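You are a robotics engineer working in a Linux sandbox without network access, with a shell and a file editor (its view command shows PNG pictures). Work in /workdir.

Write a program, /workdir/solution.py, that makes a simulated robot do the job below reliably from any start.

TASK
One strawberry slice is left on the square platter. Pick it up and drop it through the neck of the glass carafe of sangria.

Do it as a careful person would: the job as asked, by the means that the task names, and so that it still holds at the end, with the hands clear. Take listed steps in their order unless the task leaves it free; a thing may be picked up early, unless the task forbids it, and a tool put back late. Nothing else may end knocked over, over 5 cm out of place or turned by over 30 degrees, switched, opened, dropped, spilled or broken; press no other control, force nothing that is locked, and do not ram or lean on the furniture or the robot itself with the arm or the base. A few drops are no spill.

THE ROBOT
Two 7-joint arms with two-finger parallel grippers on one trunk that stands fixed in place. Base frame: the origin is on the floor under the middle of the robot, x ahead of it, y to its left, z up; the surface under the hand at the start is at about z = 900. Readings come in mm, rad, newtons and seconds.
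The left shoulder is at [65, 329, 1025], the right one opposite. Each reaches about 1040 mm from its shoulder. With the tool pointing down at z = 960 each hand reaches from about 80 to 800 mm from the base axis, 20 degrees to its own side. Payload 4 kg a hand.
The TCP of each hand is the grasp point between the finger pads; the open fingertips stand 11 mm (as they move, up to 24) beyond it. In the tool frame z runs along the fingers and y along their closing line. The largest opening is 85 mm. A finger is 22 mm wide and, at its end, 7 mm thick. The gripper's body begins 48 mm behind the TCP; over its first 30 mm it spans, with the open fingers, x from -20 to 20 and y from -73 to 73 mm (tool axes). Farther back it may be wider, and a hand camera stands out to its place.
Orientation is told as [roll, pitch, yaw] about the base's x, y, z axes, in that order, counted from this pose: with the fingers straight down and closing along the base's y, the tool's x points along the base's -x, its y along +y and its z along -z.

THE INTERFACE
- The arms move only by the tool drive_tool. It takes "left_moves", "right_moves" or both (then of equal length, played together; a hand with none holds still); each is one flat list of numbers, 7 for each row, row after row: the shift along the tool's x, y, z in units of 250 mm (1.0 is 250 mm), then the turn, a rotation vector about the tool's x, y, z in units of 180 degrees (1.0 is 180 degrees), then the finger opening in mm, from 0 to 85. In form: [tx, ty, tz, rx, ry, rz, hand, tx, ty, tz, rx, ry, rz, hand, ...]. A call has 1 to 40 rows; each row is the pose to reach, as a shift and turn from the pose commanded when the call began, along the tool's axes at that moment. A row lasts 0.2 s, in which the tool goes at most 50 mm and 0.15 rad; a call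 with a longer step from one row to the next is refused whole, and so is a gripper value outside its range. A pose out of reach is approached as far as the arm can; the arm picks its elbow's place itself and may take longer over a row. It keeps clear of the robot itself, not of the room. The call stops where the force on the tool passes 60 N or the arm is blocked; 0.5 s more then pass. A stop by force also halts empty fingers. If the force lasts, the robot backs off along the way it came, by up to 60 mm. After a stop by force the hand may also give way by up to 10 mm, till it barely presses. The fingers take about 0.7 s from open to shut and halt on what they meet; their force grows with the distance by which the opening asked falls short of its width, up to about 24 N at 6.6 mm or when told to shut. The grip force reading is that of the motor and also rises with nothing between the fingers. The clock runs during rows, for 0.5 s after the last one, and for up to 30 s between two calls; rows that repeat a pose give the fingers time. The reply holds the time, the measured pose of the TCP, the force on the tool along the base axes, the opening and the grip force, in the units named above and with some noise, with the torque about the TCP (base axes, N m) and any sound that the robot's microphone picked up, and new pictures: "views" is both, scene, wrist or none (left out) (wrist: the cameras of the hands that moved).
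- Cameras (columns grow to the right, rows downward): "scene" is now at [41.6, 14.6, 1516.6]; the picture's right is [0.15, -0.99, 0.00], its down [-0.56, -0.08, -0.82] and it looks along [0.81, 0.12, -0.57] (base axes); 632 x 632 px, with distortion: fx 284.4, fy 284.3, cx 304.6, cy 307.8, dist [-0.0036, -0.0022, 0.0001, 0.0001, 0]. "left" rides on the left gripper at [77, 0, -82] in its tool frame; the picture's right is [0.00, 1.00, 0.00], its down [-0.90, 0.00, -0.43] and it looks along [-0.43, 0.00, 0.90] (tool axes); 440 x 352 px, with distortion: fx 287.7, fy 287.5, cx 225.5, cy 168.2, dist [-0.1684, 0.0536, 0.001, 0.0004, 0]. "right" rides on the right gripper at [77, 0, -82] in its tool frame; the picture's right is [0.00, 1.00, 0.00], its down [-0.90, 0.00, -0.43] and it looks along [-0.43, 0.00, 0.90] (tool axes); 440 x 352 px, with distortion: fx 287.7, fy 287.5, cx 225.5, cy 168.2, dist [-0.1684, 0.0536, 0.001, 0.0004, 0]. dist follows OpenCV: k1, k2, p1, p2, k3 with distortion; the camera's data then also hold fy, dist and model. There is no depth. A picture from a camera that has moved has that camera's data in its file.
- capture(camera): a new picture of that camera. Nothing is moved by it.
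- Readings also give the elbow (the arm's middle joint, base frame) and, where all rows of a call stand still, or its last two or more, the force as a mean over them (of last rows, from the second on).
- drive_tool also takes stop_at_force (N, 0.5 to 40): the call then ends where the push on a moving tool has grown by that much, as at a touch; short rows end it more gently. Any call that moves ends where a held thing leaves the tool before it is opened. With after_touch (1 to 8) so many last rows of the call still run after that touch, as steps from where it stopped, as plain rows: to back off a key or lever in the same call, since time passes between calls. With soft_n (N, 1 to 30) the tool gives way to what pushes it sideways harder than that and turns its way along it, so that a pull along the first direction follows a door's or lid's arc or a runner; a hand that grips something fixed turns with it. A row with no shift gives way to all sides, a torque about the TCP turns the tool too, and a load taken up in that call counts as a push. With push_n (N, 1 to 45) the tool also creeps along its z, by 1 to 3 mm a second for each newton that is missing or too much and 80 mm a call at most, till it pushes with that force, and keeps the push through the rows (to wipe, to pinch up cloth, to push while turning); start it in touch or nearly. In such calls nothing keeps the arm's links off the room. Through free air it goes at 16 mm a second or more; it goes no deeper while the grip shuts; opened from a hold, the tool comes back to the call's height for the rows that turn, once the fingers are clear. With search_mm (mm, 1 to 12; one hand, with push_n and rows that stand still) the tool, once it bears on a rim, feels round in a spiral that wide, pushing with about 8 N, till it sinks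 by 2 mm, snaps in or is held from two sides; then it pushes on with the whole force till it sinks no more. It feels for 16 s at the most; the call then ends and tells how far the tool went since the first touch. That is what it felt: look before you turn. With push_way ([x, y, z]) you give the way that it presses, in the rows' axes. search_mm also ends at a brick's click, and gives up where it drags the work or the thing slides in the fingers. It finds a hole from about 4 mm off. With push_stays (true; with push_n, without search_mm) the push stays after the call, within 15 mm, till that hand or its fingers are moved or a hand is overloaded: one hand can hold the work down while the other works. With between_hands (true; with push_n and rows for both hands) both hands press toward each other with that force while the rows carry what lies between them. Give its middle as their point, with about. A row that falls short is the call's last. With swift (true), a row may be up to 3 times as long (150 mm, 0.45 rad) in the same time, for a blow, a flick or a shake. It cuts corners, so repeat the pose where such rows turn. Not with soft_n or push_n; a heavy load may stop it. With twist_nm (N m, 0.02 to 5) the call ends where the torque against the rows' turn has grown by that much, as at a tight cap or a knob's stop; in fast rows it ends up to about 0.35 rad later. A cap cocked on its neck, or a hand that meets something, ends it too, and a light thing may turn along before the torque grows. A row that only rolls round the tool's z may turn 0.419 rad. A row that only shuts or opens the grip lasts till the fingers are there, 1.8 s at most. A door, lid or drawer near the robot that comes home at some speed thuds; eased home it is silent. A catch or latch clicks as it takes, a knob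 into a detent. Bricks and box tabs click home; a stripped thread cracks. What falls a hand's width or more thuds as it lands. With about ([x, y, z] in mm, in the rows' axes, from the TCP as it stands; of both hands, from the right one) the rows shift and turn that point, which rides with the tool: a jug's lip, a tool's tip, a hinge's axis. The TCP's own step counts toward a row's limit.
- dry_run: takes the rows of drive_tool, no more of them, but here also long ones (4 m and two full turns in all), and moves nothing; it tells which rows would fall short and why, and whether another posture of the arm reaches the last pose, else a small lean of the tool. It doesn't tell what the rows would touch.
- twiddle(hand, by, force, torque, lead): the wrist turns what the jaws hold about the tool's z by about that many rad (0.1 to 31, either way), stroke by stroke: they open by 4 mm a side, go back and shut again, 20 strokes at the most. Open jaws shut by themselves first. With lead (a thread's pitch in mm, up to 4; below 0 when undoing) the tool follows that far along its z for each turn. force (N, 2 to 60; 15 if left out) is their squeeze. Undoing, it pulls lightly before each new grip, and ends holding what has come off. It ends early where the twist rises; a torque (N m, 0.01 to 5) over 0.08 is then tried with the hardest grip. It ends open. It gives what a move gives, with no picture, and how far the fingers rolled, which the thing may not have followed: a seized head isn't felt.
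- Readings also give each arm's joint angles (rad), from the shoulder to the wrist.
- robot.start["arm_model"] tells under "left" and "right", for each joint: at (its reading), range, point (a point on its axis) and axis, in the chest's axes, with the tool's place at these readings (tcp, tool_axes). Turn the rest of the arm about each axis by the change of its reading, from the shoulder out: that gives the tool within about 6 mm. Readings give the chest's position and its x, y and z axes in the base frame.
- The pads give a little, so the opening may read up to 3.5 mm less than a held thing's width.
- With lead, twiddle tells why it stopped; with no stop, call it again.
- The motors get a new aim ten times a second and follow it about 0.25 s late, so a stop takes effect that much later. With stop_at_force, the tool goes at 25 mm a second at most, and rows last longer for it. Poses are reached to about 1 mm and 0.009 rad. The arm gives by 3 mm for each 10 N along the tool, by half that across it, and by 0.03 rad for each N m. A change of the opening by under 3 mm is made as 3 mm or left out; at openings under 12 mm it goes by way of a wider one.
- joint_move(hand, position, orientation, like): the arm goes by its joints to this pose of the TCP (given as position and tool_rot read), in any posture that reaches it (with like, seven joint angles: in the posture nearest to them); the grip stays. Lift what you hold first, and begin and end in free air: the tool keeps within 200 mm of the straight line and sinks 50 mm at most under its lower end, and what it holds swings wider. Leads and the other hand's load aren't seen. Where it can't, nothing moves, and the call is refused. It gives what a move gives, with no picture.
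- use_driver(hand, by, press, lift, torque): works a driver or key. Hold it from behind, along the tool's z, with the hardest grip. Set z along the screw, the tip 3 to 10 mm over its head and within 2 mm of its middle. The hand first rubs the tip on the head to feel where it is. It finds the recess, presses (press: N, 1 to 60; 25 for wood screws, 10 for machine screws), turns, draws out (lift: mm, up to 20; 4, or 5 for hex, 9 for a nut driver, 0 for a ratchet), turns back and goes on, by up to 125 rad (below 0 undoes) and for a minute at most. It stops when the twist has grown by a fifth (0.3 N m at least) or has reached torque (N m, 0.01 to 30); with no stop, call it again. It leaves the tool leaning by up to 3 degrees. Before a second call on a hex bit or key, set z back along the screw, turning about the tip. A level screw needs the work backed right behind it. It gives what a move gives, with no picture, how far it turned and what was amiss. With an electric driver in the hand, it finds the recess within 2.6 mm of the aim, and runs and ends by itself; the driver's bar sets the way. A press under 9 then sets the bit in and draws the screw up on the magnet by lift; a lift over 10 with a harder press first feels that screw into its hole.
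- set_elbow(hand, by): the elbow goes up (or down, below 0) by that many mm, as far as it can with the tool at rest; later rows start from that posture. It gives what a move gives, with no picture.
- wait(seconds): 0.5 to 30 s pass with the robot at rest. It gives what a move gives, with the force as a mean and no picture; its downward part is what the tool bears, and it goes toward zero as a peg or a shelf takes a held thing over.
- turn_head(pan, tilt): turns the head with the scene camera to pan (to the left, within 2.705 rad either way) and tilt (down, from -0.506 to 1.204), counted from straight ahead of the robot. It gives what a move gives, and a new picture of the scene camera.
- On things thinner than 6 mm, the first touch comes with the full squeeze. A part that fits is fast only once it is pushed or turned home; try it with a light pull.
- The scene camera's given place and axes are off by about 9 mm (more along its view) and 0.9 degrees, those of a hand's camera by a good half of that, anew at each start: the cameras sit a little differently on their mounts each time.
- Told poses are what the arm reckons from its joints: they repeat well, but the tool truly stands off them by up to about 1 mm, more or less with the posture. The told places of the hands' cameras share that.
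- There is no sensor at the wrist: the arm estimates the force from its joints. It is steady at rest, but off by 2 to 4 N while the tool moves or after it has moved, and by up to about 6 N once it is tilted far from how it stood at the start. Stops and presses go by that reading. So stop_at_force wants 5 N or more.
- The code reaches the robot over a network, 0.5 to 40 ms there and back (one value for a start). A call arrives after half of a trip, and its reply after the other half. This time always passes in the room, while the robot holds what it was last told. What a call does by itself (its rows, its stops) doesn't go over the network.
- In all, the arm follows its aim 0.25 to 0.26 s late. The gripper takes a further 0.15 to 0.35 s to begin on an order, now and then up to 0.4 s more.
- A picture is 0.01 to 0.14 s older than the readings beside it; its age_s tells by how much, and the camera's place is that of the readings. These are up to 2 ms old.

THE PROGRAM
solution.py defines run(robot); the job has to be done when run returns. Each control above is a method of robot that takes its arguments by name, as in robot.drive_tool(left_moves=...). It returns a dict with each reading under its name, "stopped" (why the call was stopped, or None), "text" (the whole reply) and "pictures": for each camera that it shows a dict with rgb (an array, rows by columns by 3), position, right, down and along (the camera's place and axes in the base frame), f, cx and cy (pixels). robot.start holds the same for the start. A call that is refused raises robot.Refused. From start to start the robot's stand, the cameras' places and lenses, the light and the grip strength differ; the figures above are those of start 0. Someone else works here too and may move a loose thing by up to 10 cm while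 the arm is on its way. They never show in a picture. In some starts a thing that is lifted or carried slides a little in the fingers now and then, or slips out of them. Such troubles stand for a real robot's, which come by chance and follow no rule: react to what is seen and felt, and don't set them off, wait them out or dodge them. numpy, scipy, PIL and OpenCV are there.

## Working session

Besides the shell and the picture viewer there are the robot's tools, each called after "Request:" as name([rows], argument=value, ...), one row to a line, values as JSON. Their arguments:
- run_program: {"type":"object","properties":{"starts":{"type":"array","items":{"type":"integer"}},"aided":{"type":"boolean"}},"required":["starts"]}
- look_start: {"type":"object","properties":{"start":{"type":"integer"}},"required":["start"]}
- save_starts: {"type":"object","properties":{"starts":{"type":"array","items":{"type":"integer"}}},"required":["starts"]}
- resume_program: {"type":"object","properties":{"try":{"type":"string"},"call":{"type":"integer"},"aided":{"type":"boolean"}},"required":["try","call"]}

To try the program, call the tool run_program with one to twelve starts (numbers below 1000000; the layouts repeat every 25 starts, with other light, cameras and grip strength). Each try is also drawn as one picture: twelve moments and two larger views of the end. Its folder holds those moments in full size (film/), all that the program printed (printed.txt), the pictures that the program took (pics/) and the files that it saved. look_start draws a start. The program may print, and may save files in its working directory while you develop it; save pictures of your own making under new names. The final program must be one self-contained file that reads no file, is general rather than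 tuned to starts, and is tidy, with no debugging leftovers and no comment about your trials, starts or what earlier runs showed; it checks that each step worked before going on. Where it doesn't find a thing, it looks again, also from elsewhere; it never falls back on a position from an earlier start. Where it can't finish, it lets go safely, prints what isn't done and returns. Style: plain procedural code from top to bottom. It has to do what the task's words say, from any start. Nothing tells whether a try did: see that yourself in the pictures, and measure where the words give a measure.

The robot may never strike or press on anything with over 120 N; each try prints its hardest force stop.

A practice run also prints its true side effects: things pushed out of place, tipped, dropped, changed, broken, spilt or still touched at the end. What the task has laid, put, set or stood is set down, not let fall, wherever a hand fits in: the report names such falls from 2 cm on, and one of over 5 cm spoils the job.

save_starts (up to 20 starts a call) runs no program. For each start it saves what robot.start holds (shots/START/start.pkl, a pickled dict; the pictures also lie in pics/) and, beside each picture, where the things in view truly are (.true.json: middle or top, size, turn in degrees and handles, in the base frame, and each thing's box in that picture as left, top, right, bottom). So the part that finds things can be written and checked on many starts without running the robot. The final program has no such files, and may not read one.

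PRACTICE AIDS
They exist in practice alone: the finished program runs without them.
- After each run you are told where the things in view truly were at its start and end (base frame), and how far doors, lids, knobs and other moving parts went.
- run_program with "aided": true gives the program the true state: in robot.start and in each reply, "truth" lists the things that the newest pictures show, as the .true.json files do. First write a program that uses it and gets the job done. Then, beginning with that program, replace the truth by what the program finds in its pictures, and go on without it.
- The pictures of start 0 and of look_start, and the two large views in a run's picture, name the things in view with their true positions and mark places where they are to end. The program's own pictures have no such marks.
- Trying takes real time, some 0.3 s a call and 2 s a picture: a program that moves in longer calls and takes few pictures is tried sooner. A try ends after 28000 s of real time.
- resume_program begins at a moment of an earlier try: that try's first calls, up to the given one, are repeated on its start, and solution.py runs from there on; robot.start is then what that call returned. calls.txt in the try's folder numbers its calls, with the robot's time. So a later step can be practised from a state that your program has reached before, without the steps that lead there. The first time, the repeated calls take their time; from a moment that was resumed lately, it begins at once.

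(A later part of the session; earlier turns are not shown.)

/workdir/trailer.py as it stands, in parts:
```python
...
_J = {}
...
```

```bash
cd /workdir && cat > summ.py <<'EOF'
import sys,glob,re
for d in sorted(glob.glob('runs/'+sys.argv[1]+'_*'),key=lambda s:int(s.split('start')[1])):
    try: T=open(d+'/trace.txt').read()
    except: print(d,'no trace'); continue
    f=lambda p: re.findall(p,T)
    print(d[5:],'picks',''.join(x[0] for x in f(r'pick\(\) -> (\w+)')),'drops',''.join(x[0] for x in f(r' drop\(\) -> (\w+)')),
      'off',f(r'camera_offset\(\) -> (.*?\])')[:2],'w',f(r'close_gently\((.*?)\)'),f(r'feels_slice\(\) -> True w (\S+ \S+)'),
      'red',f(r'M red (\S+)'),'corr',f(r'corr (\S+)')[-1:],'mouth',len(f('mouth_in')),'None',len(f(r'mouth_in.*None')),
      'tilt',f(r"look\(\) -> \. \[\('straw', \[[^\]]*\], (\d+)\)")[6:-2])
EOF
python3 summ.py 017; grep -E "look\(\)|drive" runs/017_start5/trace.txt | cut -c1-110 | tail -22
```

```text
017_start5 picks T drops T off ['[-1.1, -1.1, 13.5]', '[-1.1, -1.1, 13.5]'] w ['23.24'] ['22.64 22.8'] red ['0.78', '0.81', '0.85', '0.52'] corr ['-0.00'] mouth 3 None 0 tilt ['0', '0', '0', '36', '36', '36', '36', '36']
017_start8 picks T drops T off ['[-4.5, -1.9, 11.6]', '[-4.5, -1.9, 11.6]'] w ['23.15'] ['23.35 23.1'] red ['0.80', '0.81', '0.85', '0.64'] corr ['-0.05'] mouth 3 None 0 tilt ['0', '37', '37', '37', '37', '37']
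017_start15 picks T drops T off ['[0.4, -7.5, 15.8]', '[0.8, -7.5, 15.8]'] w ['23.67'] ['22.67 22.4'] red ['0.77', '0.80', '0.85', '0.81'] corr ['0.22'] mouth 3 None 0 tilt ['0', '36', '36', '36', '36', '36']
017_start16 picks T drops T off ['[-2.6, 0.7, 5.7]', '[-3.0, 0.7, 5.6]'] w ['23.60'] ['22.60 22.3'] red ['0.77', '0.81', '0.84', '0.78'] corr ['0.15'] mouth 3 None 0 tilt ['0', '37', '37', '37', '37', '37']
017_start17 picks T drops T off ['[0.4, -0.8, -0.0]', '[0.4, -0.7, -0.4]'] w ['23.25'] ['22.45 22.3'] red ['0.74', '0.78', '0.79', '0.62'] corr ['-0.25'] mouth 3 None 0 tilt ['0', '37', '37', '37', '37', '37']
017_start18 picks T drops T off ['[-3.4, -1.5, 8.6]', '[-3.4, -1.5, 8.6]'] w ['23.62'] ['22.62 22.3'] red ['0.74', '0.76', '0.81', '0.85'] corr ['0.28'] mouth 3 None 0 tilt ['0', '36', '37', '36', '36', '36']
017_start19 picks T drops T off ['[-9.0, 1.9, 9.7]', '[-9.0, 1.9, 9.7]'] w ['23.60'] ['22.60 22.4'] red ['0.77', '0.80', '0.86', '0.63'] corr ['-0.16'] mouth 3 None 0 tilt ['0', '37', '37', '37', '37', '37']
017_start20 picks T drops T off ['[2.2, 0.4, -0.0]', '[1.9, 0.8, -0.4]'] w ['23.19'] ['22.79 22.8'] red ['0.75', '0.78', '0.80', '0.63'] corr ['0.05'] mouth 3 None 0 tilt ['0', '0', '1', '36', '36', '36', '36', '36']
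017_start21 picks T drops T off ['[1.9, -7.5, 1.5]', '[1.5, -7.5, 1.9]'] w ['23.66'] ['23.26 23.2'] red ['0.75', '0.78', '0.80', '0.82'] corr ['0.16'] mouth 3 None 0 tilt ['0', '37', '36', '37', '36', '36']
017_start22 picks T drops T off ['[-5.6, 0.4, 6.4]', '[-5.6, -0.0, 6.4]'] w ['23.60'] ['23.40 23.2'] red ['0.80', '0.83', '0.82', '0.88'] corr ['0.35'] mouth 3 None 0 tilt ['0', '37', '36', '37', '37', '37']
017_start23 picks T drops T off ['[-4.9, 1.5, 1.4]', '[-5.3, 1.5, 1.4]'] w ['22.83'] ['22.83 22.8'] red ['0.74', '0.78', '0.81', '0.52'] corr ['-0.21'] mouth 3 None 0 tilt ['0', '37', '37', '37', '37', '37']
017_start24 picks T drops T off ['[-1.9, 3.4, 2.6]', '[-1.9, 3.0, 2.6]'] w ['23.13'] ['22.53 22.3'] red ['0.75', '0.77', '0.79', '0.55'] corr ['-0.23'] mouth 3 None 0 tilt ['0', '37', '37', '36', '37', '37']
  25.1 look() -> . [('straw', [420.0, -2.0, 911.0], 0), ('sangr', [660.0, 0.0, 1009.0], 0)]
  25.9 drive([419.6, 3.0, 957.0] M 30) -> None [419.4, 3.4, 956.7] q[1.44, 0.8, 1.32, 1.51, -0.78, 1.44, 1.44]
  27.4 drive([419.6, 3.0, 940.0] M 4) -> None [419.9, 3.1, 939.4] q[1.43, 0.82, 1.3, 1.54, -0.79, 1.4, 1.46] 
  29.6 drive([419.6, 3.0, 910.0] M 2) -> None [420.2, 2.6, 929.8] q[1.43, 0.83, 1.3, 1.56, -0.81, 1.38, 1.47] 
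  30.3 drive([420.2, 2.6, 932.1] M 30) -> None [420.4, 2.6, 932.0] q[1.43, 0.82, 1.3, 1.56, -0.81, 1.38, 1.47]
  31.1 look() -> . [('straw', [420.0, -2.0, 911.0], 0), ('sangr', [660.0, 0.0, 1009.0], 0)]
  75.7 drive([420.3, 2.3, 977.1] M 10) -> None [419.9, 2.1, 977.2] q[1.44, 0.76, 1.32, 1.48, -0.74, 1.46, 1.42
  76.4 look() -> . [('straw', [420.0, -3.0, 957.0], 0), ('sangr', [660.0, 0.0, 1009.0], 0)]
  77.2 drive([420.3, 2.1, 1002.1] M 30) -> None [420.0, 2.6, 1002.0] q[1.44, 0.74, 1.34, 1.43, -0.73, 1.52, 1.
  79.7 drive([410.1, -5.3, 1189.0] M 30) -> None [409.9, -4.8, 1189.2] q[2.09, 0.53, 2.12, 1.67, -0.91, 1.29, 
  80.4 look() -> . [('straw', [416.0, 0.0, 1169.0], 36), ('sangr', [660.0, 0.0, 1009.0], 0)]
  82.3 drive([607.0, -21.6, 1189.0] M 30) -> None [607.6, -21.6, 1188.4] q[1.28, 0.64, 1.58, 1.24, -1.02, 1.31
  83.1 look() -> . [('straw', [614.0, -17.0, 1169.0], 36), ('sangr', [660.0, 0.0, 1009.0], 0), ('straw', [657.
  84.6 drive([647.3, -4.7, 1168.2] M 30) -> None [647.7, -4.8, 1168.1] q[1.16, 0.72, 1.5, 1.15, -1.1, 1.31, 0.
  85.3 look() -> . [('straw', [655.0, -1.0, 1148.0], 36), ('sangr', [660.0, 0.0, 1009.0], 0), ('straw', [657.0
  87.3 drive([648.8, -3.3, 1133.2] M 5) -> None [648.4, -2.8, 1133.3] q[1.19, 0.74, 1.48, 1.25, -1.12, 1.22, 0
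  88.0 look() -> . [('straw', [656.0, 1.0, 1114.0], 36), ('sangr', [660.0, 0.0, 1009.0], 0), ('straw', [657.0,
  88.8 look() -> . [('straw', [656.0, 1.0, 1114.0], 36), ('sangr', [660.0, 0.0, 1009.0], 0), ('straw', [657.0,
  91.7 look() -> . [('straw', [688.0, 30.0, 1023.0], 25), ('sangr', [660.0, 0.0, 1009.0], 0), ('straw', [665.0
  92.7 drive([648.6, -3.2, 1189.0] M 30) -> None [648.4, -2.7, 1188.5] q[1.13, 0.7, 1.49, 1.08, -1.08, 1.34, 0
  94.3 drive([524.7, -72.8, 1189.0] M 30) -> None [524.4, -73.2, 1189.3] q[1.66, 0.51, 1.87, 1.55, -0.9, 1.23,
  95.1 look() -> . [('straw', [688.0, 30.0, 1023.0], 25), ('sangr', [660.0, 0.0, 1009.0], 0), ('straw', [665.0
```

```bash
cd /workdir && cat > inject.py <<'EOF'


_run = run
class _Proxy:
    def __init__(s, robot):
        s.r = robot; s.start = robot.start; s.Refused = robot.Refused; s.n = 0
        rng = np.random.default_rng(int(robot.start['pictures']['scene']['f'] * 1000) + SEED)
        s.which = int(rng.choice(WHICH)); s.frac = rng.uniform(*FRAC)
        print('inject', s.which, round(s.frac, 2))
    def __getattr__(s, k): return getattr(s.r, k)
    def drive_tool(s, right_moves, **k):
        m = np.reshape(right_moves, (-1, 7)).copy()
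        if _J['j']['holding'] and np.abs(m[:, :6]).max() > 0:
            s.n += 1
            if s.n == s.which:
                i = int(s.frac * len(m))
                a = m[:i + 1].copy(); w = m[0, 6]
                m = np.vstack([a, [a[-1]] * 4, m[i:]]); m[i + 1:i + 5, 6] = w + 8
        return s.r.drive_tool(right_moves=m.ravel().tolist(), **k)
def run(robot):
    _run(_Proxy(robot))
EOF
(cat main.py trailer.py inject.py; echo "SEED=1; WHICH=[1,3,3,4,4,4,4]; FRAC=(0.1,0.9)") > solution.py
```

```text
(no output)
```

Request:
run_program(starts=[25,26,27,28,29,30,31,32], aided=true)

```text
start 25: the program ran to its end; ended at 152 s after 131 calls; force stops 0; side effects: none; picture: runs/018_start25/film.png
truly, at the start (base frame, mm): strawberry slice middle [420.0, 48.0, 911.0], turned -90.0 degrees; sangria carafe middle [660.0, 50.0, 1009.0], turned -90.0 degrees; red wine bottle middle [604.0, 370.0, 1049.0], turned -102.0 degrees; corkscrew worm middle [769.0, 414.0, 907.0], turned to -0.0 degrees (shut 0.0, open 90.0); corkscrew middle [777.0, 394.0, 907.0], turned -96.0 degrees; brandy cap middle [725.0, -224.0, 1126.0], turned -137.0 degrees; square platter middle [420.0, 50.0, 914.0], turned -90.0 degrees; corkscrew lever middle [791.0, 417.0, 910.0], turned to 0.0 degrees (shut 0.0, open 130.0); brandy bottle middle [725.0, -224.0, 1017.0], turned -137.0 degrees; apple wedge middle [700.0, 610.0, 911.0], turned 0.0 degrees; wooden spoon middle [552.0, 650.0, 908.0], turned 92.0 degrees; foil scrap middle [849.0, 326.0, 903.0], turned -82.0 degrees; serving drawer middle [476.0, 115.0, 761.0], slid to 0.0 (shut 0.0, open 400.0); orange slice middle [664.0, 667.0, 909.0], turned 75.0 degrees; wine cork middle [878.0, 339.0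, 919.0], turned -90.0 degrees; garnish dish middle [700.0, 650.0, 916.0], turned -90.0 degrees
truly, at the end (base frame, mm): strawberry slice middle [664.0, 53.0, 1050.0], turned -151.0 degrees; sangria carafe middle [660.0, 50.0, 1009.0], turned -90.0 degrees; red wine bottle middle [604.0, 370.0, 1049.0], turned -102.0 degrees; strawberry slice middle [656.0, 52.0, 1043.0], turned 29.0 degrees; strawberry slice middle [665.0, 43.0, 1036.0], turned 117.0 degrees; orange slice middle [658.0, 60.0, 1029.0], turned -52.0 degrees; strawberry slice middle [662.0, 85.0, 1021.0], turned -87.0 degrees; brandy cap middle [725.0, -224.0, 1126.0], turned -137.0 degrees; square platter middle [420.0, 50.0, 914.0], turned -90.0 degrees; brandy bottle middle [725.0, -224.0, 1017.0], turned -137.0 degrees; corkscrew worm middle [769.0, 414.0, 907.0], turned to -0.0 degrees (shut 0.0, open 90.0); corkscrew middle [777.0, 394.0, 907.0], turned -96.0 degrees; corkscrew lever middle [791.0, 417.0, 910.0], turned to 0.0 degrees (shut 0.0, open 130.0); apple wedge middle [700.0, 610.0, 911.0], turned 0.0 degrees; wooden spoon middle [552.0, 650.0, 908.0], turned 92.0 degrees; foil scrap middle [849.0, 326.0, 903.0], turned -82.0 degrees
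truly, parts that move: corkscrew worm turns from 0 (shut) to 90 (open) degrees: -0 at the start, -0 to -0 on the way, -0 at the end; corkscrew lever turns from 0 (shut) to 130 (open) degrees: 0 at the start, 0 to 0 on the way, 0 at the end; serving drawer slides from 0 (shut) to 400 (open) mm: 0 at the start, 0 to 0 on the way, 0 at the end
inject 3 0.21
Done: the slice is in the carafe.

start 26: the program ran to its end; ended at 148 s after 119 calls; force stops 0; side effects: none; picture: runs/018_start26/film.png
truly, at the start (base frame, mm): strawberry slice middle [420.0, -52.0, 911.0], turned -90.0 degrees; sangria carafe middle [660.0, -50.0, 1009.0], turned -90.0 degrees; red wine bottle middle [604.0, 270.0, 1049.0], turned -102.0 degrees; brandy cap middle [725.0, -324.0, 1126.0], turned -137.0 degrees; square platter middle [420.0, -50.0, 914.0], turned -90.0 degrees; wooden spoon middle [552.0, 550.0, 908.0], turned 92.0 degrees; brandy bottle middle [725.0, -324.0, 1017.0], turned -137.0 degrees; apple wedge middle [700.0, 510.0, 911.0], turned 0.0 degrees; orange slice middle [664.0, 567.0, 909.0], turned 75.0 degrees; garnish dish middle [700.0, 550.0, 916.0], turned -90.0 degrees
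truly, at the end (base frame, mm): strawberry slice middle [667.0, -47.0, 1050.0], turned -151.0 degrees; sangria carafe middle [660.0, -50.0, 1009.0], turned -90.0 degrees; strawberry slice middle [656.0, -49.0, 1043.0], turned 28.0 degrees; strawberry slice middle [665.0, -57.0, 1036.0], turned 117.0 degrees; orange slice middle [659.0, -40.0, 1029.0], turned -52.0 degrees; strawberry slice middle [662.0, -15.0, 1021.0], turned -87.0 degrees; red wine bottle middle [604.0, 270.0, 1049.0], turned -102.0 degrees; brandy cap middle [725.0, -324.0, 1126.0], turned -137.0 degrees; square platter middle [420.0, -50.0, 914.0], turned -90.0 degrees; brandy bottle middle [725.0, -324.0, 1017.0], turned -137.0 degrees; wooden spoon middle [552.0, 550.0, 908.0], turned 92.0 degrees; apple wedge middle [700.0, 510.0, 911.0], turned 0.0 degrees; orange slice middle [664.0, 567.0, 909.0], turned 75.0 degrees; garnish dish middle [700.0, 550.0, 916.0], turned -90.0 degrees; serving drawer middle [476.0, 15.0, 761.0], slid to 0.0 (shut 0.0, open 400.0)
truly, parts that move: serving drawer slides from 0 (shut) to 400 (open) mm: 0 at the start, 0 to 0 on the way, 0 at the end
inject 1 0.27
Done: the slice is in the carafe.

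start 27: the program ran to its end; ended at 104 s after 88 calls; force stops 0; side effects: none; picture: runs/018_start27/film.png
truly, at the start (base frame, mm): strawberry slice middle [420.0, -2.0, 911.0], turned -90.0 degrees; sangria carafe middle [660.0, 0.0, 1009.0], turned -90.0 degrees; red wine bottle middle [604.0, 320.0, 1049.0], turned -102.0 degrees; brandy cap middle [725.0, -274.0, 1126.0], turned -137.0 degrees; brandy bottle middle [725.0, -274.0, 1017.0], turned -137.0 degrees; wooden spoon middle [552.0, 600.0, 908.0], turned 92.0 degrees; square platter middle [420.0, 0.0, 914.0], turned -90.0 degrees
truly, at the end (base frame, mm): strawberry slice middle [593.0, 147.0, 903.0], turned 0.0 degrees; sangria carafe middle [660.0, 0.0, 1009.0], turned -90.0 degrees; red wine bottle middle [604.0, 320.0, 1049.0], turned -102.0 degrees; square platter middle [420.0, 0.0, 914.0], turned -90.0 degrees; corkscrew middle [777.0, 344.0, 907.0], turned -96.0 degrees; serving drawer middle [476.0, 65.0, 761.0], slid to 0.0 (shut 0.0, open 400.0); corkscrew worm middle [769.0, 364.0, 907.0], turned to -0.0 degrees (shut 0.0, open 90.0); corkscrew lever middle [791.0, 367.0, 910.0], turned to 0.0 degrees (shut 0.0, open 130.0); wine cork middle [878.0, 289.0, 919.0], turned -90.0 degrees; wooden spoon middle [552.0, 600.0, 908.0], turned 92.0 degrees; brandy bottle middle [725.0, -274.0, 1017.0], turned -137.0 degrees; brandy cap middle [725.0, -274.0, 1126.0], turned -137.0 degrees
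truly, parts that move: serving drawer slides from 0 (shut) to 400 (open) mm: 0 at the start, 0 to 0 on the way, 0 at the end; corkscrew worm turns from 0 (shut) to 90 (open) degrees: -0 at the start, -0 to -0 on the way, -0 at the end; corkscrew lever turns from 0 (shut) to 130 (open) degrees: 0 at the start, 0 to 0 on the way, 0 at the end
inject 4 0.66
Not done: the slice was not seen to go into the carafe, as the hand doesn't get to [ 592.  140. 1002.].

start 28: the program ran to its end; ended at 188 s after 150 calls; force stops 0; side effects: strawberry slice broken; picture: runs/018_start28/film.png
truly, at the start (base frame, mm): strawberry slice middle [420.0, 48.0, 911.0], turned -90.0 degrees; sangria carafe middle [660.0, 50.0, 1009.0], turned -90.0 degrees; red wine bottle middle [604.0, 370.0, 1049.0], turned -102.0 degrees; square platter middle [420.0, 50.0, 914.0], turned -90.0 degrees; brandy cap middle [725.0, -224.0, 1126.0], turned -137.0 degrees; brandy bottle middle [725.0, -224.0, 1017.0], turned -137.0 degrees; wooden spoon middle [552.0, 650.0, 908.0], turned 92.0 degrees; serving drawer middle [476.0, 115.0, 761.0], slid to 0.0 (shut 0.0, open 400.0)
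truly, at the end (base frame, mm): strawberry slice middle [667.0, 58.0, 1050.0], turned 41.0 degrees; sangria carafe middle [660.0, 50.0, 1009.0], turned -90.0 degrees; strawberry slice middle [657.0, 52.0, 1043.0], turned 27.0 degrees; strawberry slice middle [665.0, 43.0, 1036.0], turned 118.0 degrees; orange slice middle [659.0, 60.0, 1029.0], turned -52.0 degrees; strawberry slice middle [662.0, 85.0, 1021.0], turned -87.0 degrees; apple wedge middle [693.0, 62.0, 1012.0], turned 46.0 degrees; red wine bottle middle [604.0, 370.0, 1049.0], turned -102.0 degrees; brandy cap middle [725.0, -224.0, 1126.0], turned -137.0 degrees; square platter middle [420.0, 50.0, 914.0], turned -90.0 degrees; brandy bottle middle [725.0, -224.0, 1017.0], turned -137.0 degrees; wooden spoon middle [552.0, 650.0, 908.0], turned 92.0 degrees; serving drawer middle [476.0, 115.0, 761.0], slid to 0.0 (shut 0.0, open 400.0)
truly, parts that move: serving drawer slides from 0 (shut) to 400 (open) mm: 0 at the start, 0 to 0 on the way, 0 at the end
inject 3 0.89
Done: the slice is in the carafe.

start 29: the program ran to its end; ended at 161 s after 129 calls; force stops 0; side effects: none; picture: runs/018_start29/film.png
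truly, at the start (base frame, mm): strawberry slice middle [420.0, -52.0, 911.0], turned -90.0 degrees; sangria carafe middle [660.0, -50.0, 1009.0], turned -90.0 degrees; red wine bottle middle [604.0, 270.0, 1049.0], turned -102.0 degrees; brandy cap middle [725.0, -324.0, 1126.0], turned -137.0 degrees; square platter middle [420.0, -50.0, 914.0], turned -90.0 degrees; wooden spoon middle [552.0, 550.0, 908.0], turned 92.0 degrees; brandy bottle middle [725.0, -324.0, 1017.0], turned -137.0 degrees; apple wedge middle [700.0, 510.0, 911.0], turned 0.0 degrees; orange slice middle [664.0, 567.0, 909.0], turned 75.0 degrees; garnish dish middle [700.0, 550.0, 916.0], turned -90.0 degrees
truly, at the end (base frame, mm): strawberry slice middle [682.0, -20.0, 1027.0], turned 170.0 degrees; sangria carafe middle [660.0, -50.0, 1009.0], turned -90.0 degrees; strawberry slice middle [656.0, -48.0, 1043.0], turned 27.0 degrees; strawberry slice middle [665.0, -57.0, 1036.0], turned 117.0 degrees; orange slice middle [659.0, -40.0, 1029.0], turned -52.0 degrees; red wine bottle middle [604.0, 270.0, 1049.0], turned -102.0 degrees; brandy cap middle [725.0, -324.0, 1126.0], turned -137.0 degrees; square platter middle [420.0, -50.0, 914.0], turned -90.0 degrees; brandy bottle middle [725.0, -324.0, 1017.0], turned -137.0 degrees; wooden spoon middle [552.0, 550.0, 908.0], turned 92.0 degrees; apple wedge middle [700.0, 510.0, 911.0], turned 0.0 degrees; orange slice middle [664.0, 567.0, 909.0], turned 75.0 degrees; garnish dish middle [700.0, 550.0, 916.0], turned -90.0 degrees; serving drawer middle [476.0, 15.0, 761.0], slid to 0.0 (shut 0.0, open 400.0)
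truly, parts that move: serving drawer slides from 0 (shut) to 400 (open) mm: 0 at the start, 0 to 0 on the way, 0 at the end
inject 3 0.37
Done: the slice is in the carafe.

start 30: the program ran to its end; ended at 179 s after 154 calls; force stops 0; side effects: none; picture: runs/018_start30/film.png
truly, at the start (base frame, mm): strawberry slice middle [420.0, -2.0, 911.0], turned -90.0 degrees; sangria carafe middle [660.0, 0.0, 1009.0], turned -90.0 degrees; red wine bottle middle [604.0, 320.0, 1049.0], turned -102.0 degrees; brandy cap middle [725.0, -274.0, 1126.0], turned -137.0 degrees; brandy bottle middle [725.0, -274.0, 1017.0], turned -137.0 degrees; wooden spoon middle [552.0, 600.0, 908.0], turned 92.0 degrees; square platter middle [420.0, 0.0, 914.0], turned -90.0 degrees
truly, at the end (base frame, mm): strawberry slice middle [671.0, 5.0, 1050.0], turned -147.0 degrees; sangria carafe middle [660.0, 0.0, 1009.0], turned -90.0 degrees; strawberry slice middle [657.0, 1.0, 1043.0], turned 29.0 degrees; strawberry slice middle [665.0, -7.0, 1036.0], turned 118.0 degrees; orange slice middle [659.0, 10.0, 1029.0], turned -52.0 degrees; strawberry slice middle [662.0, 35.0, 1021.0], turned -87.0 degrees; red wine bottle middle [604.0, 320.0, 1049.0], turned -102.0 degrees; brandy cap middle [725.0, -274.0, 1126.0], turned -137.0 degrees; square platter middle [420.0, 0.0, 914.0], turned -90.0 degrees; brandy bottle middle [725.0, -274.0, 1017.0], turned -137.0 degrees; wooden spoon middle [552.0, 600.0, 908.0], turned 92.0 degrees
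truly, parts that move: serving drawer slides from 0 (shut) to 400 (open) mm: 0 at the start, 0 to 0 on the way, 0 at the end
inject 1 0.17
Done: the slice is in the carafe.

start 31: the program ran to its end; ended at 150 s after 129 calls; force stops 0; side effects: none; picture: runs/018_start31/film.png
truly, at the start (base frame, mm): strawberry slice middle [420.0, 48.0, 911.0], turned -90.0 degrees; sangria carafe middle [660.0, 50.0, 1009.0], turned -90.0 degrees; red wine bottle middle [604.0, 370.0, 1049.0], turned -102.0 degrees; square platter middle [420.0, 50.0, 914.0], turned -90.0 degrees; brandy cap middle [725.0, -224.0, 1126.0], turned -137.0 degrees; brandy bottle middle [725.0, -224.0, 1017.0], turned -137.0 degrees; wooden spoon middle [552.0, 650.0, 908.0], turned 92.0 degrees; serving drawer middle [476.0, 115.0, 761.0], slid to 0.0 (shut 0.0, open 400.0)
truly, at the end (base frame, mm): strawberry slice middle [666.0, 54.0, 1050.0], turned -148.0 degrees; sangria carafe middle [660.0, 50.0, 1009.0], turned -90.0 degrees; strawberry slice middle [656.0, 51.0, 1043.0], turned 29.0 degrees; strawberry slice middle [665.0, 43.0, 1036.0], turned 117.0 degrees; orange slice middle [659.0, 60.0, 1029.0], turned -52.0 degrees; strawberry slice middle [662.0, 85.0, 1021.0], turned -87.0 degrees; red wine bottle middle [604.0, 370.0, 1049.0], turned -102.0 degrees; brandy cap middle [725.0, -224.0, 1126.0], turned -137.0 degrees; square platter middle [420.0, 50.0, 914.0], turned -90.0 degrees; brandy bottle middle [725.0, -224.0, 1017.0], turned -137.0 degrees; wooden spoon middle [552.0, 650.0, 908.0], turned 92.0 degrees; serving drawer middle [476.0, 115.0, 761.0], slid to 0.0 (shut 0.0, open 400.0)
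truly, parts that move: serving drawer slides from 0 (shut) to 400 (open) mm: 0 at the start, 0 to 0 on the way, 0 at the end
inject 1 0.51
Done: the slice is in the carafe.

start 32: the program ran to its end; ended at 149 s after 123 calls; force stops 0; side effects: none; picture: runs/018_start32/film.png
truly, at the start (base frame, mm): strawberry slice middle [420.0, -52.0, 911.0], turned -90.0 degrees; sangria carafe middle [660.0, -50.0, 1009.0], turned -90.0 degrees; red wine bottle middle [604.0, 270.0, 1049.0], turned -102.0 degrees; brandy cap middle [725.0, -324.0, 1126.0], turned -137.0 degrees; square platter middle [420.0, -50.0, 914.0], turned -90.0 degrees; wooden spoon middle [552.0, 550.0, 908.0], turned 92.0 degrees; brandy bottle middle [725.0, -324.0, 1017.0], turned -137.0 degrees; apple wedge middle [700.0, 510.0, 911.0], turned 0.0 degrees; orange slice middle [664.0, 567.0, 909.0], turned 75.0 degrees; garnish dish middle [700.0, 550.0, 916.0], turned -90.0 degrees
truly, at the end (base frame, mm): strawberry slice middle [662.0, -45.0, 1050.0], turned -151.0 degrees; sangria carafe middle [660.0, -50.0, 1009.0], turned -90.0 degrees; strawberry slice middle [657.0, -49.0, 1043.0], turned 29.0 degrees; strawberry slice middle [665.0, -57.0, 1036.0], turned 118.0 degrees; orange slice middle [658.0, -40.0, 1029.0], turned -52.0 degrees; strawberry slice middle [662.0, -16.0, 1021.0], turned -87.0 degrees; red wine bottle middle [604.0, 270.0, 1049.0], turned -102.0 degrees; brandy cap middle [725.0, -324.0, 1126.0], turned -137.0 degrees; square platter middle [420.0, -50.0, 914.0], turned -90.0 degrees; brandy bottle middle [725.0, -324.0, 1017.0], turned -137.0 degrees; wooden spoon middle [552.0, 550.0, 908.0], turned 92.0 degrees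; apple wedge middle [700.0, 510.0, 911.0], turned 0.0 degrees; orange slice middle [664.0, 567.0, 909.0], turned 75.0 degrees; garnish dish middle [700.0, 550.0, 916.0], turned -90.0 degrees; serving drawer middle [476.0, 15.0, 761.0], slid to 0.0 (shut 0.0, open 400.0)
truly, parts that move: serving drawer slides from 0 (shut) to 400 (open) mm: 0 at the start, 0 to 0 on the way, 0 at the end; corkscrew worm turns from 0 (shut) to 90 (open) degrees: -0 at the start, -0 to -0 on the way, -0 at the end; corkscrew lever turns from 0 (shut) to 130 (open) degrees: 0 at the start, 0 to 0 on the way, 0 at the end
inject 4 0.62
Done: the slice is in the carafe.
```

```bash
cd /workdir && python3 summ.py 018 | cut -c1-330; echo; tail -22 runs/018_start27/trace.txt | cut -c1-200; echo; grep -v "feels_slice() -> False" runs/018_start28/trace.txt | sed -n '28,70p' | cut -c1-170
```

```text
018_start25 picks TT drops FT off ['[-3.8, 4.1, -13.9]', '[-3.8, 4.1, -13.9]'] w ['23.61', '24.01'] ['23.41 23.2', '23.41 23.2'] red ['0.76', '0.17', '0.78', '0.81', '0.84', '0.77'] corr ['-0.18'] mouth 3 None 0 tilt ['0', '0', '0', '0', '0', '0', '0', '0', '0', '0', '36', '36', '37', '36', '36']
018_start26 picks FT drops T off ['[0.8, -5.2, 5.1]', '[0.8, -5.2, 5.1]'] w ['23.09', '22.85'] ['22.69 22.5', '22.85 22.8'] red ['0.00', '0.70', '0.74', '0.80', '0.78'] corr ['0.37'] mouth 3 None 0 tilt ['0', '0', '0', '0', '0', '0', '0', '0', '37', '37', '37', '37', '37']
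018_start27 picks T drops T off ['[-1.9, 3.0, 2.2]', '[-1.9, 3.0, 2.2]'] w ['23.71'] ['22.91 23.2'] red ['0.75', '0.81', '0.67', '0.73'] corr ['0.56'] mouth 4 None 0 tilt ['0', '37', '178', '178', '178', '178', '178']
018_start28 picks FTFT drops FT off ['[-5.2, -0.7, -1.7]', '[-5.2, -1.1, -1.0]'] w ['23.19', '20.55', '17.43'] ['22.59 22.4', '21.15 20.7', '18.03 18.4'] red ['0.76', '0.00', '0.00', '0.72', '0.80', '0.84', '0.80'] corr ['0.07'] mouth 3 None 0 tilt ['0', '0', '0', '0', '178', '178', '178', '178', '178', '178', '177', '177', '177
018_start29 picks TT drops FT off ['[-2.3, -0.4, -0.8]', '[-2.3, -0.4, -0.8]'] w ['23.74', '23.73'] ['23.34 23.2', '23.33 23.2'] red ['0.81', '0.13', '0.80', '0.83', '0.85', '0.69'] corr ['0.20'] mouth 3 None 0 tilt ['0', '0', '0', '0', '0', '0', '0', '0', '0', '36', '36', '36', '36', '36']
018_start30 picks FT drops T off ['[-3.4, -3.4, 8.2]', '[-3.4, -3.4, 8.2]'] w ['23.65', '23.58'] ['23.05 23.0', '22.58 22.3'] red ['0.00', '0.73', '0.77', '0.80', '0.76'] corr ['0.32'] mouth 3 None 0 tilt ['0', '0', '0', '0', '0', '0', '0', '0', '37', '36', '37', '36', '36']
018_start31 picks FT drops T off ['[-7.5, -2.6, 0.4]', '[-7.5, -2.2, 0.4]'] w ['23.61', '23.67'] ['23.21 22.9', '23.27 23.2'] red ['0.00', '0.79', '0.83', '0.86', '0.89'] corr ['0.27'] mouth 3 None 0 tilt ['0', '0', '0', '0', '0', '0', '0', '0', '37', '37', '37', '37', '37']
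018_start32 picks TT drops TT off ['[-4.9, -4.1, 0.4]', '[-4.9, -4.1, 0.4]'] w ['23.21', '22.20'] ['23.01 22.8', '22.20 22.1'] red ['0.74', '0.77', '0.72', '0.75', '0.67', '0.74', '0.75', '0.83'] corr ['0.30'] mouth 7 None 0 tilt ['0', '37', '178', '178', '178', '178', '178', '178', '178', '178', '178', '178', '178', '178', '178

  85.2 mouth_in([659.5, 0.0, 0.0] 30) -> [660.5, 0.0, 0.0] 
  87.1 drive([649.3, -6.2, 1133.2] M 5) -> None [649.0, -6.4, 1133.6] q[1.19, 0.77, 1.54, 1.25, -1.17, 1.26, 0.66] 
  87.8 look() -> . [('straw', [593.0, 147.0, 903.0], 178), ('sangr', [660.0, 0.0, 1009.0], 0), ('straw', [657.0, 1.0, 1043.0], 3), ('straw', [665.0, -7.0, 1036.0], 1), ('straw', [623.0, -23.0, 1023.0]
  87.8 mouth_in([660.5, 0.0, 0.0] 30) -> [662.0, 1.5, 0.0] 
  88.6 look() -> . [('straw', [593.0, 147.0, 903.0], 178), ('sangr', [660.0, 0.0, 1009.0], 0), ('straw', [657.0, 1.0, 1043.0], 3), ('straw', [665.0, -7.0, 1036.0], 1), ('straw', [623.0, -23.0, 1023.0]
  88.6 between_pads([0.0, 0.0, 21.5]) -> M red 0.67 corr -0.23
  91.4 look() -> . [('straw', [593.0, 147.0, 903.0], 178), ('sangr', [660.0, 0.0, 1009.0], 0), ('straw', [657.0, 1.0, 1043.0], 3), ('straw', [665.0, -7.0, 1036.0], 1), ('straw', [623.0, -23.0, 1023.0]
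  91.4 between_pads([0.0, 0.0, 21.5]) -> M red 0.73 corr 0.56
  92.3 drive([649.0, -6.4, 1189.0] M 30) -> None [648.9, -6.5, 1188.8] q[1.14, 0.73, 1.56, 1.09, -1.13, 1.37, 0.56] 
  92.3 drop() -> True 
  93.8 drive([527.5, -73.0, 1189.0] M 30) -> None [527.5, -73.6, 1189.2] q[1.62, 0.56, 1.91, 1.55, -0.97, 1.28, 0.75] 
  94.5 look() -> . [('straw', [593.0, 147.0, 903.0], 178), ('sangr', [660.0, 0.0, 1009.0], 0), ('straw', [657.0, 1.0, 1043.0], 3), ('straw', [665.0, -7.0, 1036.0], 1), ('straw', [662.0, 34.0, 1021.0],
  94.5 slices_in([419.5, 3.1, 914.0] 360 1.00) -> [{top=[592.4, 139.6, 914.0] width=25.31 pale=0.46 heading=-2.95 ground=0.89}] 
  94.5 loose_slice() -> {top=[592.4, 139.6, 914.0] width=25.31 pale=0.46 heading=-2.95 ground=0.89} 
  96.1 drive([623.7, -19.7, 1189.0] M 30) -> None [624.0, -19.3, 1187.9] q[1.22, 0.68, 1.59, 1.19, -1.08, 1.35, 0.6] 
  96.8 look() -> . [('straw', [593.0, 147.0, 903.0], 178), ('sangr', [660.0, 0.0, 1009.0], 0), ('straw', [657.0, 1.0, 1043.0], 3), ('straw', [665.0, -7.0, 1036.0], 1), ('straw', [623.0, -23.0, 1023.0]
  96.8 mouth_in([662.0, 1.5, 0.0] 110) -> [660.5, -0.5, 0.0] 
  98.2 plan_grasp() -> [0.19,0] 
  99.9 drive([582.2, 130.4, 1189.0] M 30) -> None [582.0, 130.0, 1189.0] q[1.27, 0.76, 1.49, 0.96, -1.14, 1.4, 0.5] 
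 102.1 drive([592.4, 139.6, 1002.0] M 30) -> None [589.4, 137.8, 1043.7] q[0.77, 1.09, 1.32, 0.04, -1.27, 1.89, -0.41] 
 103.0 drive([592.4, 139.6, 1002.0] M 30) -> None [588.5, 137.5, 1039.1] q[0.77, 1.1, 1.32, 0.05, -1.27, 1.89, -0.41] 
 103.9 drive([579.9, 132.2, 1108.4] M 20) -> None [586.3, 135.7, 1047.1] q[0.77, 1.09, 1.32, 0.04, -1.27, 1.9, -0.42] 

  35.7 plan_grasp() -> [1.46,0] 
  37.8 drive([409.4, 39.1, 1189.0] M 30) -> None [410.0, 38.9, 1188.9] q[-1.15, -0.41, -1.37, 1.55, -0.77, 1.14, 0.64] 
  40.0 drive([418.8, 49.2, 1002.0] M 30) -> None [419.5, 48.3, 1002.6] q[-1.82, -0.76, -1.98, 1.24, -0.69, 1.54, 1.19] 
  40.8 look() -> . [('straw', [420.0, 48.0, 911.0], 0), ('sangr', [660.0, 50.0, 1009.0], 0)]
  40.8 camera_offset() -> [-5.2, -1.1, -1.0] 
  42.1 look() -> . [('straw', [420.0, 48.0, 911.0], 0), ('sangr', [660.0, 50.0, 1009.0], 0)]
  42.1 slices_in([418.8, 49.2, 914.0] 55 0.50) -> [{top=[419.8, 51.6, 914.0] width=23.14 pale=0.33 heading=1.55 ground=1.14}] 
  42.1 plan_grasp() -> [1.55,0] 
  43.0 drive([419.8, 51.6, 967.0] M 30) -> None [418.8, 51.8, 967.0] q[-1.81, -0.8, -2.01, 1.31, -0.71, 1.46, 1.29] 
  43.8 look() -> . [('straw', [420.0, 48.0, 911.0], 0), ('sangr', [660.0, 50.0, 1009.0], 0)]
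  43.8 camera_offset() -> [-5.2, -1.1, -1.0] 
  45.4 look() -> . [('straw', [420.0, 48.0, 911.0], 0), ('sangr', [660.0, 50.0, 1009.0], 0)]
  45.4 slices_in([419.8, 51.6, 914.0] 55 0.50) -> [{top=[419.7, 52.3, 914.0] width=23.15 pale=0.38 heading=1.54 ground=0.92}] 
  45.4 plan_grasp() -> [1.54,0] 
  46.2 drive([419.7, 52.3, 957.0] M 30) -> None [420.3, 52.1, 956.6] q[-1.81, -0.81, -2.01, 1.32, -0.72, 1.44, 1.3] 
  47.7 drive([419.7, 52.3, 940.0] M 4) -> None [419.5, 52.5, 939.7] q[-1.81, -0.82, -2.02, 1.36, -0.74, 1.4, 1.32] 
  49.8 drive([419.7, 52.3, 910.0] M 2) -> None [420.0, 52.9, 929.6] q[-1.81, -0.83, -2.03, 1.38, -0.75, 1.38, 1.33] stopped in row 8 (right hand): the force on the tool c
  49.8 touch_down([419.7, 52.3, 932.0] M) -> 906.55 
  50.5 drive([420.0, 52.9, 931.9] M 30) -> None [420.1, 51.5, 931.6] q[-1.8, -0.83, -2.02, 1.38, -0.74, 1.38, 1.32] 
  51.2 look() -> . [('straw', [420.0, 48.0, 911.0], 0), ('sangr', [660.0, 50.0, 1009.0], 0)]
  51.2 slices_in([419.7, 52.3, 913.5] 55 0.50) -> [{top=[419.9, 53.1, 913.5] width=23.13 pale=0.43 heading=1.55 ground=0.55}] 
  94.3 feels_slice() -> True w 22.59 22.4
  94.3 close_gently(23.19) -> True 
  95.8 drive([419.7, 51.8, 976.7] M 10) -> None [421.2, 51.7, 977.0] q[-1.81, -0.79, -1.99, 1.29, -0.7, 1.48, 1.29] 
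  96.5 look() -> . [('straw', [421.0, 47.0, 957.0], 0), ('sangr', [660.0, 50.0, 1009.0], 0)]
  96.5 between_pads([0.0, 0.0, 21.5]) -> M red 0.76
  96.5 holds_slice() -> True 
  97.2 drive([419.5, 51.9, 1001.7] M 30) -> None [419.3, 52.0, 1001.9] q[-1.82, -0.77, -1.98, 1.24, -0.69, 1.54, 1.26] 
 101.2 drive([410.6, 43.1, 1189.0] M 30) -> None [410.2, 42.9, 1188.5] q[-1.17, -0.4, -1.4, 1.54, -0.76, 1.13, 0.63] 
 101.2 pick() -> True 
 101.9 look() -> . [('straw', [456.0, 103.0, 911.0], 178), ('sangr', [660.0, 50.0, 1009.0], 0)]
 101.9 between_pads([0.0, 0.0, 21.5]) -> M red 0.00 corr -0.01
 105.0 holds_slice() -> False 
 105.0 drop() -> False 
 106.1 drive([349.3, -22.9, 1189.0] M 30) -> None [349.5, -22.9, 1188.1] q[-0.71, -0.44, -0.88, 1.75, -0.75, 1.18, 0.73] 
 106.8 look() -> . [('straw', [456.0, 103.0, 911.0], 178), ('sangr', [660.0, 50.0, 1009.0], 0)]
 106.8 slices_in([419.9, 53.1, 914.0] 360 1.00) -> [{top=[453.3, 98.5, 914.0] width=21.40 pale=0.38 heading=1.31 ground=2.31},{top=[772.7, 87.4, 914.0] width=18.41 pale=0
 106.8 loose_slice() -> {top=[453.3, 98.5, 914.0] width=21.40 pale=0.38 heading=1.31 ground=2.31} 
 106.8 search() -> {top=[453.3, 98.5, 914.0] width=21.40 pale=0.38 heading=1.31 ground=2.31} 
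 108.1 plan_grasp() -> [1.31,0] 
 109.7 drive([444.0, 88.3, 1189.0] M 30) -> None [444.5, 87.4, 1188.3] q[-1.44, -0.47, -1.63, 1.38, -0.82, 1.17, 0.6] 
 111.7 drive([453.3, 98.5, 1002.0] M 30) -> None [454.6, 99.9, 1002.2] q[-1.93, -0.88, -2.01, 0.97, -0.78, 1.65, 0.94] 
 112.5 look() -> . [('straw', [456.0, 103.0, 911.0], 178), ('sangr', [660.0, 50.0, 1009.0], 0)]
```

```bash
cd /workdir && sed -n '5,27p' runs/018_start28/trace.txt | cut -c1-200; grep -v "drive(" runs/018_start28/trace.txt | awk '$1>112 && $1<170' | cut -c1-150; python3 - <<'EOF'
import glob,cv2,numpy as np
fs=sorted(glob.glob('/workdir/runs/018_start28/pics/*_right.png'))[1:]
ims=[]
for f in fs[:28]:
    im=cv2.imread(f)[90:330,100:340].copy(); cv2.putText(im,f.split('/')[-1][:3],(5,18),0,.6,(0,255,255),2); ims.append(im)
while len(ims)%7: ims.append(ims[0]*0)
cv2.imwrite('/workdir/z.png',np.vstack([np.hstack(ims[i:i+7]) for i in range(0,len(ims),7)]))
EOF
```

```text
   2.6 drive([373.2, -335.5, 1209.0] M 30) -> None [373.7, -335.7, 1209.8] q[-1.98, -0.28, -1.44, 1.29, -0.3, 1.87, -2.7] 
  17.8 get_ready() -> None 
  20.1 drive([365.8, -33.3, 1189.0] M 30) -> None [365.1, -33.3, 1190.5] q[-1.11, -0.66, -0.84, 1.74, -1.03, 1.48, 0.96] 
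  20.9 look() -> . [('straw', [420.0, 48.0, 911.0], 0), ('sangr', [660.0, 50.0, 1009.0], 0)]
  20.9 slices_in([439.8, 39.5, 914.0] 360 1.00) -> [{top=[296.3, 58.1, 914.0] width=22.47 pale=0.05 heading=2.06 ground=0.63}] 
  20.9 loose_slice() -> {top=[296.3, 58.1, 914.0] width=22.47 pale=0.05 heading=2.06 ground=0.63} 
  20.9 search() -> {top=[296.3, 58.1, 914.0] width=22.47 pale=0.05 heading=2.06 ground=0.63} 
  21.8 plan_grasp() -> [2.06,0] 
  23.1 drive([289.3, 46.3, 1189.0] M 30) -> None [288.8, 46.9, 1188.4] q[-0.95, -0.7, -0.88, 1.7, -1.09, 1.54, 0.97] 
  25.6 drive([296.3, 58.1, 1002.0] M 30) -> None [296.2, 57.9, 1001.9] q[-1.45, -0.65, -1.89, 1.5, -0.62, 1.44, 1.64] 
  26.3 look() -> . [('straw', [420.0, 48.0, 911.0], 0), ('sangr', [660.0, 50.0, 1009.0], 0)]
  26.3 camera_offset() -> [-5.2, -0.7, -1.7] 
  27.4 look() -> . [('straw', [420.0, 48.0, 911.0], 0), ('sangr', [660.0, 50.0, 1009.0], 0)]
  27.4 slices_in([296.3, 58.1, 914.0] 55 0.50) -> [] 
  29.0 drive([296.1, 57.9, 1046.8] M 10) -> None [296.1, 57.8, 1047.2] q[-1.46, -0.61, -1.87, 1.39, -0.58, 1.56, 1.6] 
  30.4 drive([296.3, 57.8, 1071.8] M 30) -> None [296.7, 58.4, 1072.1] q[-1.47, -0.59, -1.86, 1.32, -0.57, 1.62, 1.58] 
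  32.9 drive([289.3, 46.3, 1189.0] M 30) -> None [288.3, 46.4, 1189.1] q[-0.68, -0.49, -0.97, 1.7, -0.84, 1.25, 0.78] 
  32.9 pick() -> False 
  34.1 drive([243.1, -31.0, 1189.0] M 30) -> None [243.8, -31.4, 1188.7] q[-0.44, -0.59, -0.58, 1.86, -0.82, 1.38, 0.92] 
  34.8 look() -> . [('straw', [420.0, 48.0, 911.0], 0), ('sangr', [660.0, 50.0, 1009.0], 0)]
  34.8 slices_in([296.3, 58.1, 914.0] 360 1.00) -> [{top=[418.8, 49.2, 914.0] width=23.65 pale=0.25 heading=1.46 ground=2.49}] 
  34.8 loose_slice() -> {top=[418.8, 49.2, 914.0] width=23.65 pale=0.25 heading=1.46 ground=2.49} 
  34.8 search() -> {top=[418.8, 49.2, 914.0] width=23.65 pale=0.25 heading=1.46 ground=2.49} 
 112.5 look() -> . [('straw', [456.0, 103.0, 911.0], 178), ('sangr', [660.0, 50.0, 1009.0], 0)]
 112.5 camera_offset() -> [-5.2, -1.1, -1.1] 
 114.2 look() -> . [('straw', [456.0, 103.0, 911.0], 178), ('sangr', [660.0, 50.0, 1009.0], 0)]
 114.2 slices_in([453.3, 98.5, 914.0] 55 0.50) -> [{top=[456.3, 103.5, 914.0] width=21.98 pale=0.51 heading=1.26 ground=1.66}] 
 114.2 plan_grasp() -> [1.26,0] 
 115.9 look() -> . [('straw', [456.0, 103.0, 911.0], 178), ('sangr', [660.0, 50.0, 1009.0], 0)]
 115.9 slices_in([456.3, 103.5, 914.0] 55 0.50) -> [{top=[456.8, 104.9, 914.0] width=21.81 pale=0.45 heading=1.26 ground=1.56}] 
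 115.9 plan_grasp() -> [1.26,0] 
 120.5 touch_down([456.8, 104.9, 932.0] M) -> 906.58 
 122.0 look() -> . [('straw', [456.0, 103.0, 911.0], 178), ('sangr', [660.0, 50.0, 1009.0], 0)]
 122.0 slices_in([456.8, 104.9, 913.6] 55 0.50) -> [{top=[457.4, 106.0, 913.6] width=20.55 pale=0.46 heading=1.25 ground=1.16}] 
 133.2 feels_slice() -> True w 21.15 20.7
 133.2 close_gently(20.55) -> True 
 135.5 look() -> . [('straw', [456.0, 103.0, 911.0], 177), ('sangr', [660.0, 50.0, 1009.0], 0)]
 135.5 between_pads([0.0, 0.0, 21.5]) -> M red 0.00 corr -0.08
 138.5 feels_slice() -> False w 21.15 20.7
 138.5 holds_slice() -> False 
 142.5 pick() -> False 
 144.6 look() -> . [('straw', [456.0, 103.0, 911.0], 177), ('sangr', [660.0, 50.0, 1009.0], 0)]
 144.6 slices_in([457.4, 106.0, 914.0] 360 1.00) -> [{top=[455.2, 99.1, 914.0] width=18.37 pale=0.34 heading=1.27 ground=2.69}] 
 144.6 loose_slice() -> {top=[455.2, 99.1, 914.0] width=18.37 pale=0.34 heading=1.27 ground=2.69} 
 144.6 search() -> {top=[455.2, 99.1, 914.0] width=18.37 pale=0.34 heading=1.27 ground=2.69} 
 145.4 plan_grasp() -> [1.27,0] 
 149.4 look() -> . [('straw', [456.0, 103.0, 911.0], 177), ('sangr', [660.0, 50.0, 1009.0], 0)]
 149.4 slices_in([455.2, 99.1, 914.0] 55 0.50) -> [{top=[456.8, 103.5, 914.0] width=19.15 pale=0.49 heading=1.24 ground=1.61}] 
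 149.4 plan_grasp() -> [1.24,0] 
 151.0 look() -> . [('straw', [456.0, 103.0, 911.0], 177), ('sangr', [660.0, 50.0, 1009.0], 0)]
 151.0 slices_in([456.8, 103.5, 914.0] 55 0.50) -> [{top=[457.4, 104.4, 914.0] width=18.83 pale=0.45 heading=1.23 ground=1.55}] 
 151.0 plan_grasp() -> [1.23,0] 
 155.5 touch_down([457.4, 104.4, 932.0] M) -> 906.28 
 156.9 look() -> . [('straw', [456.0, 103.0, 911.0], 177), ('sangr', [660.0, 50.0, 1009.0], 0)]
 156.9 slices_in([457.4, 104.4, 913.3] 55 0.50) -> [{top=[458.0, 105.6, 913.3] width=17.46 pale=0.47 heading=1.23 ground=1.18}] 
 167.5 feels_slice() -> True w 18.03 18.4
 167.5 close_gently(17.43) -> True 
 169.7 look() -> . [('straw', [457.0, 103.0, 955.0], 177), ('sangr', [660.0, 50.0, 1009.0], 0)]
 169.7 between_pads([0.0, 0.0, 21.5]) -> M red 0.72 corr -0.28
 169.7 holds_slice() -> True 
```

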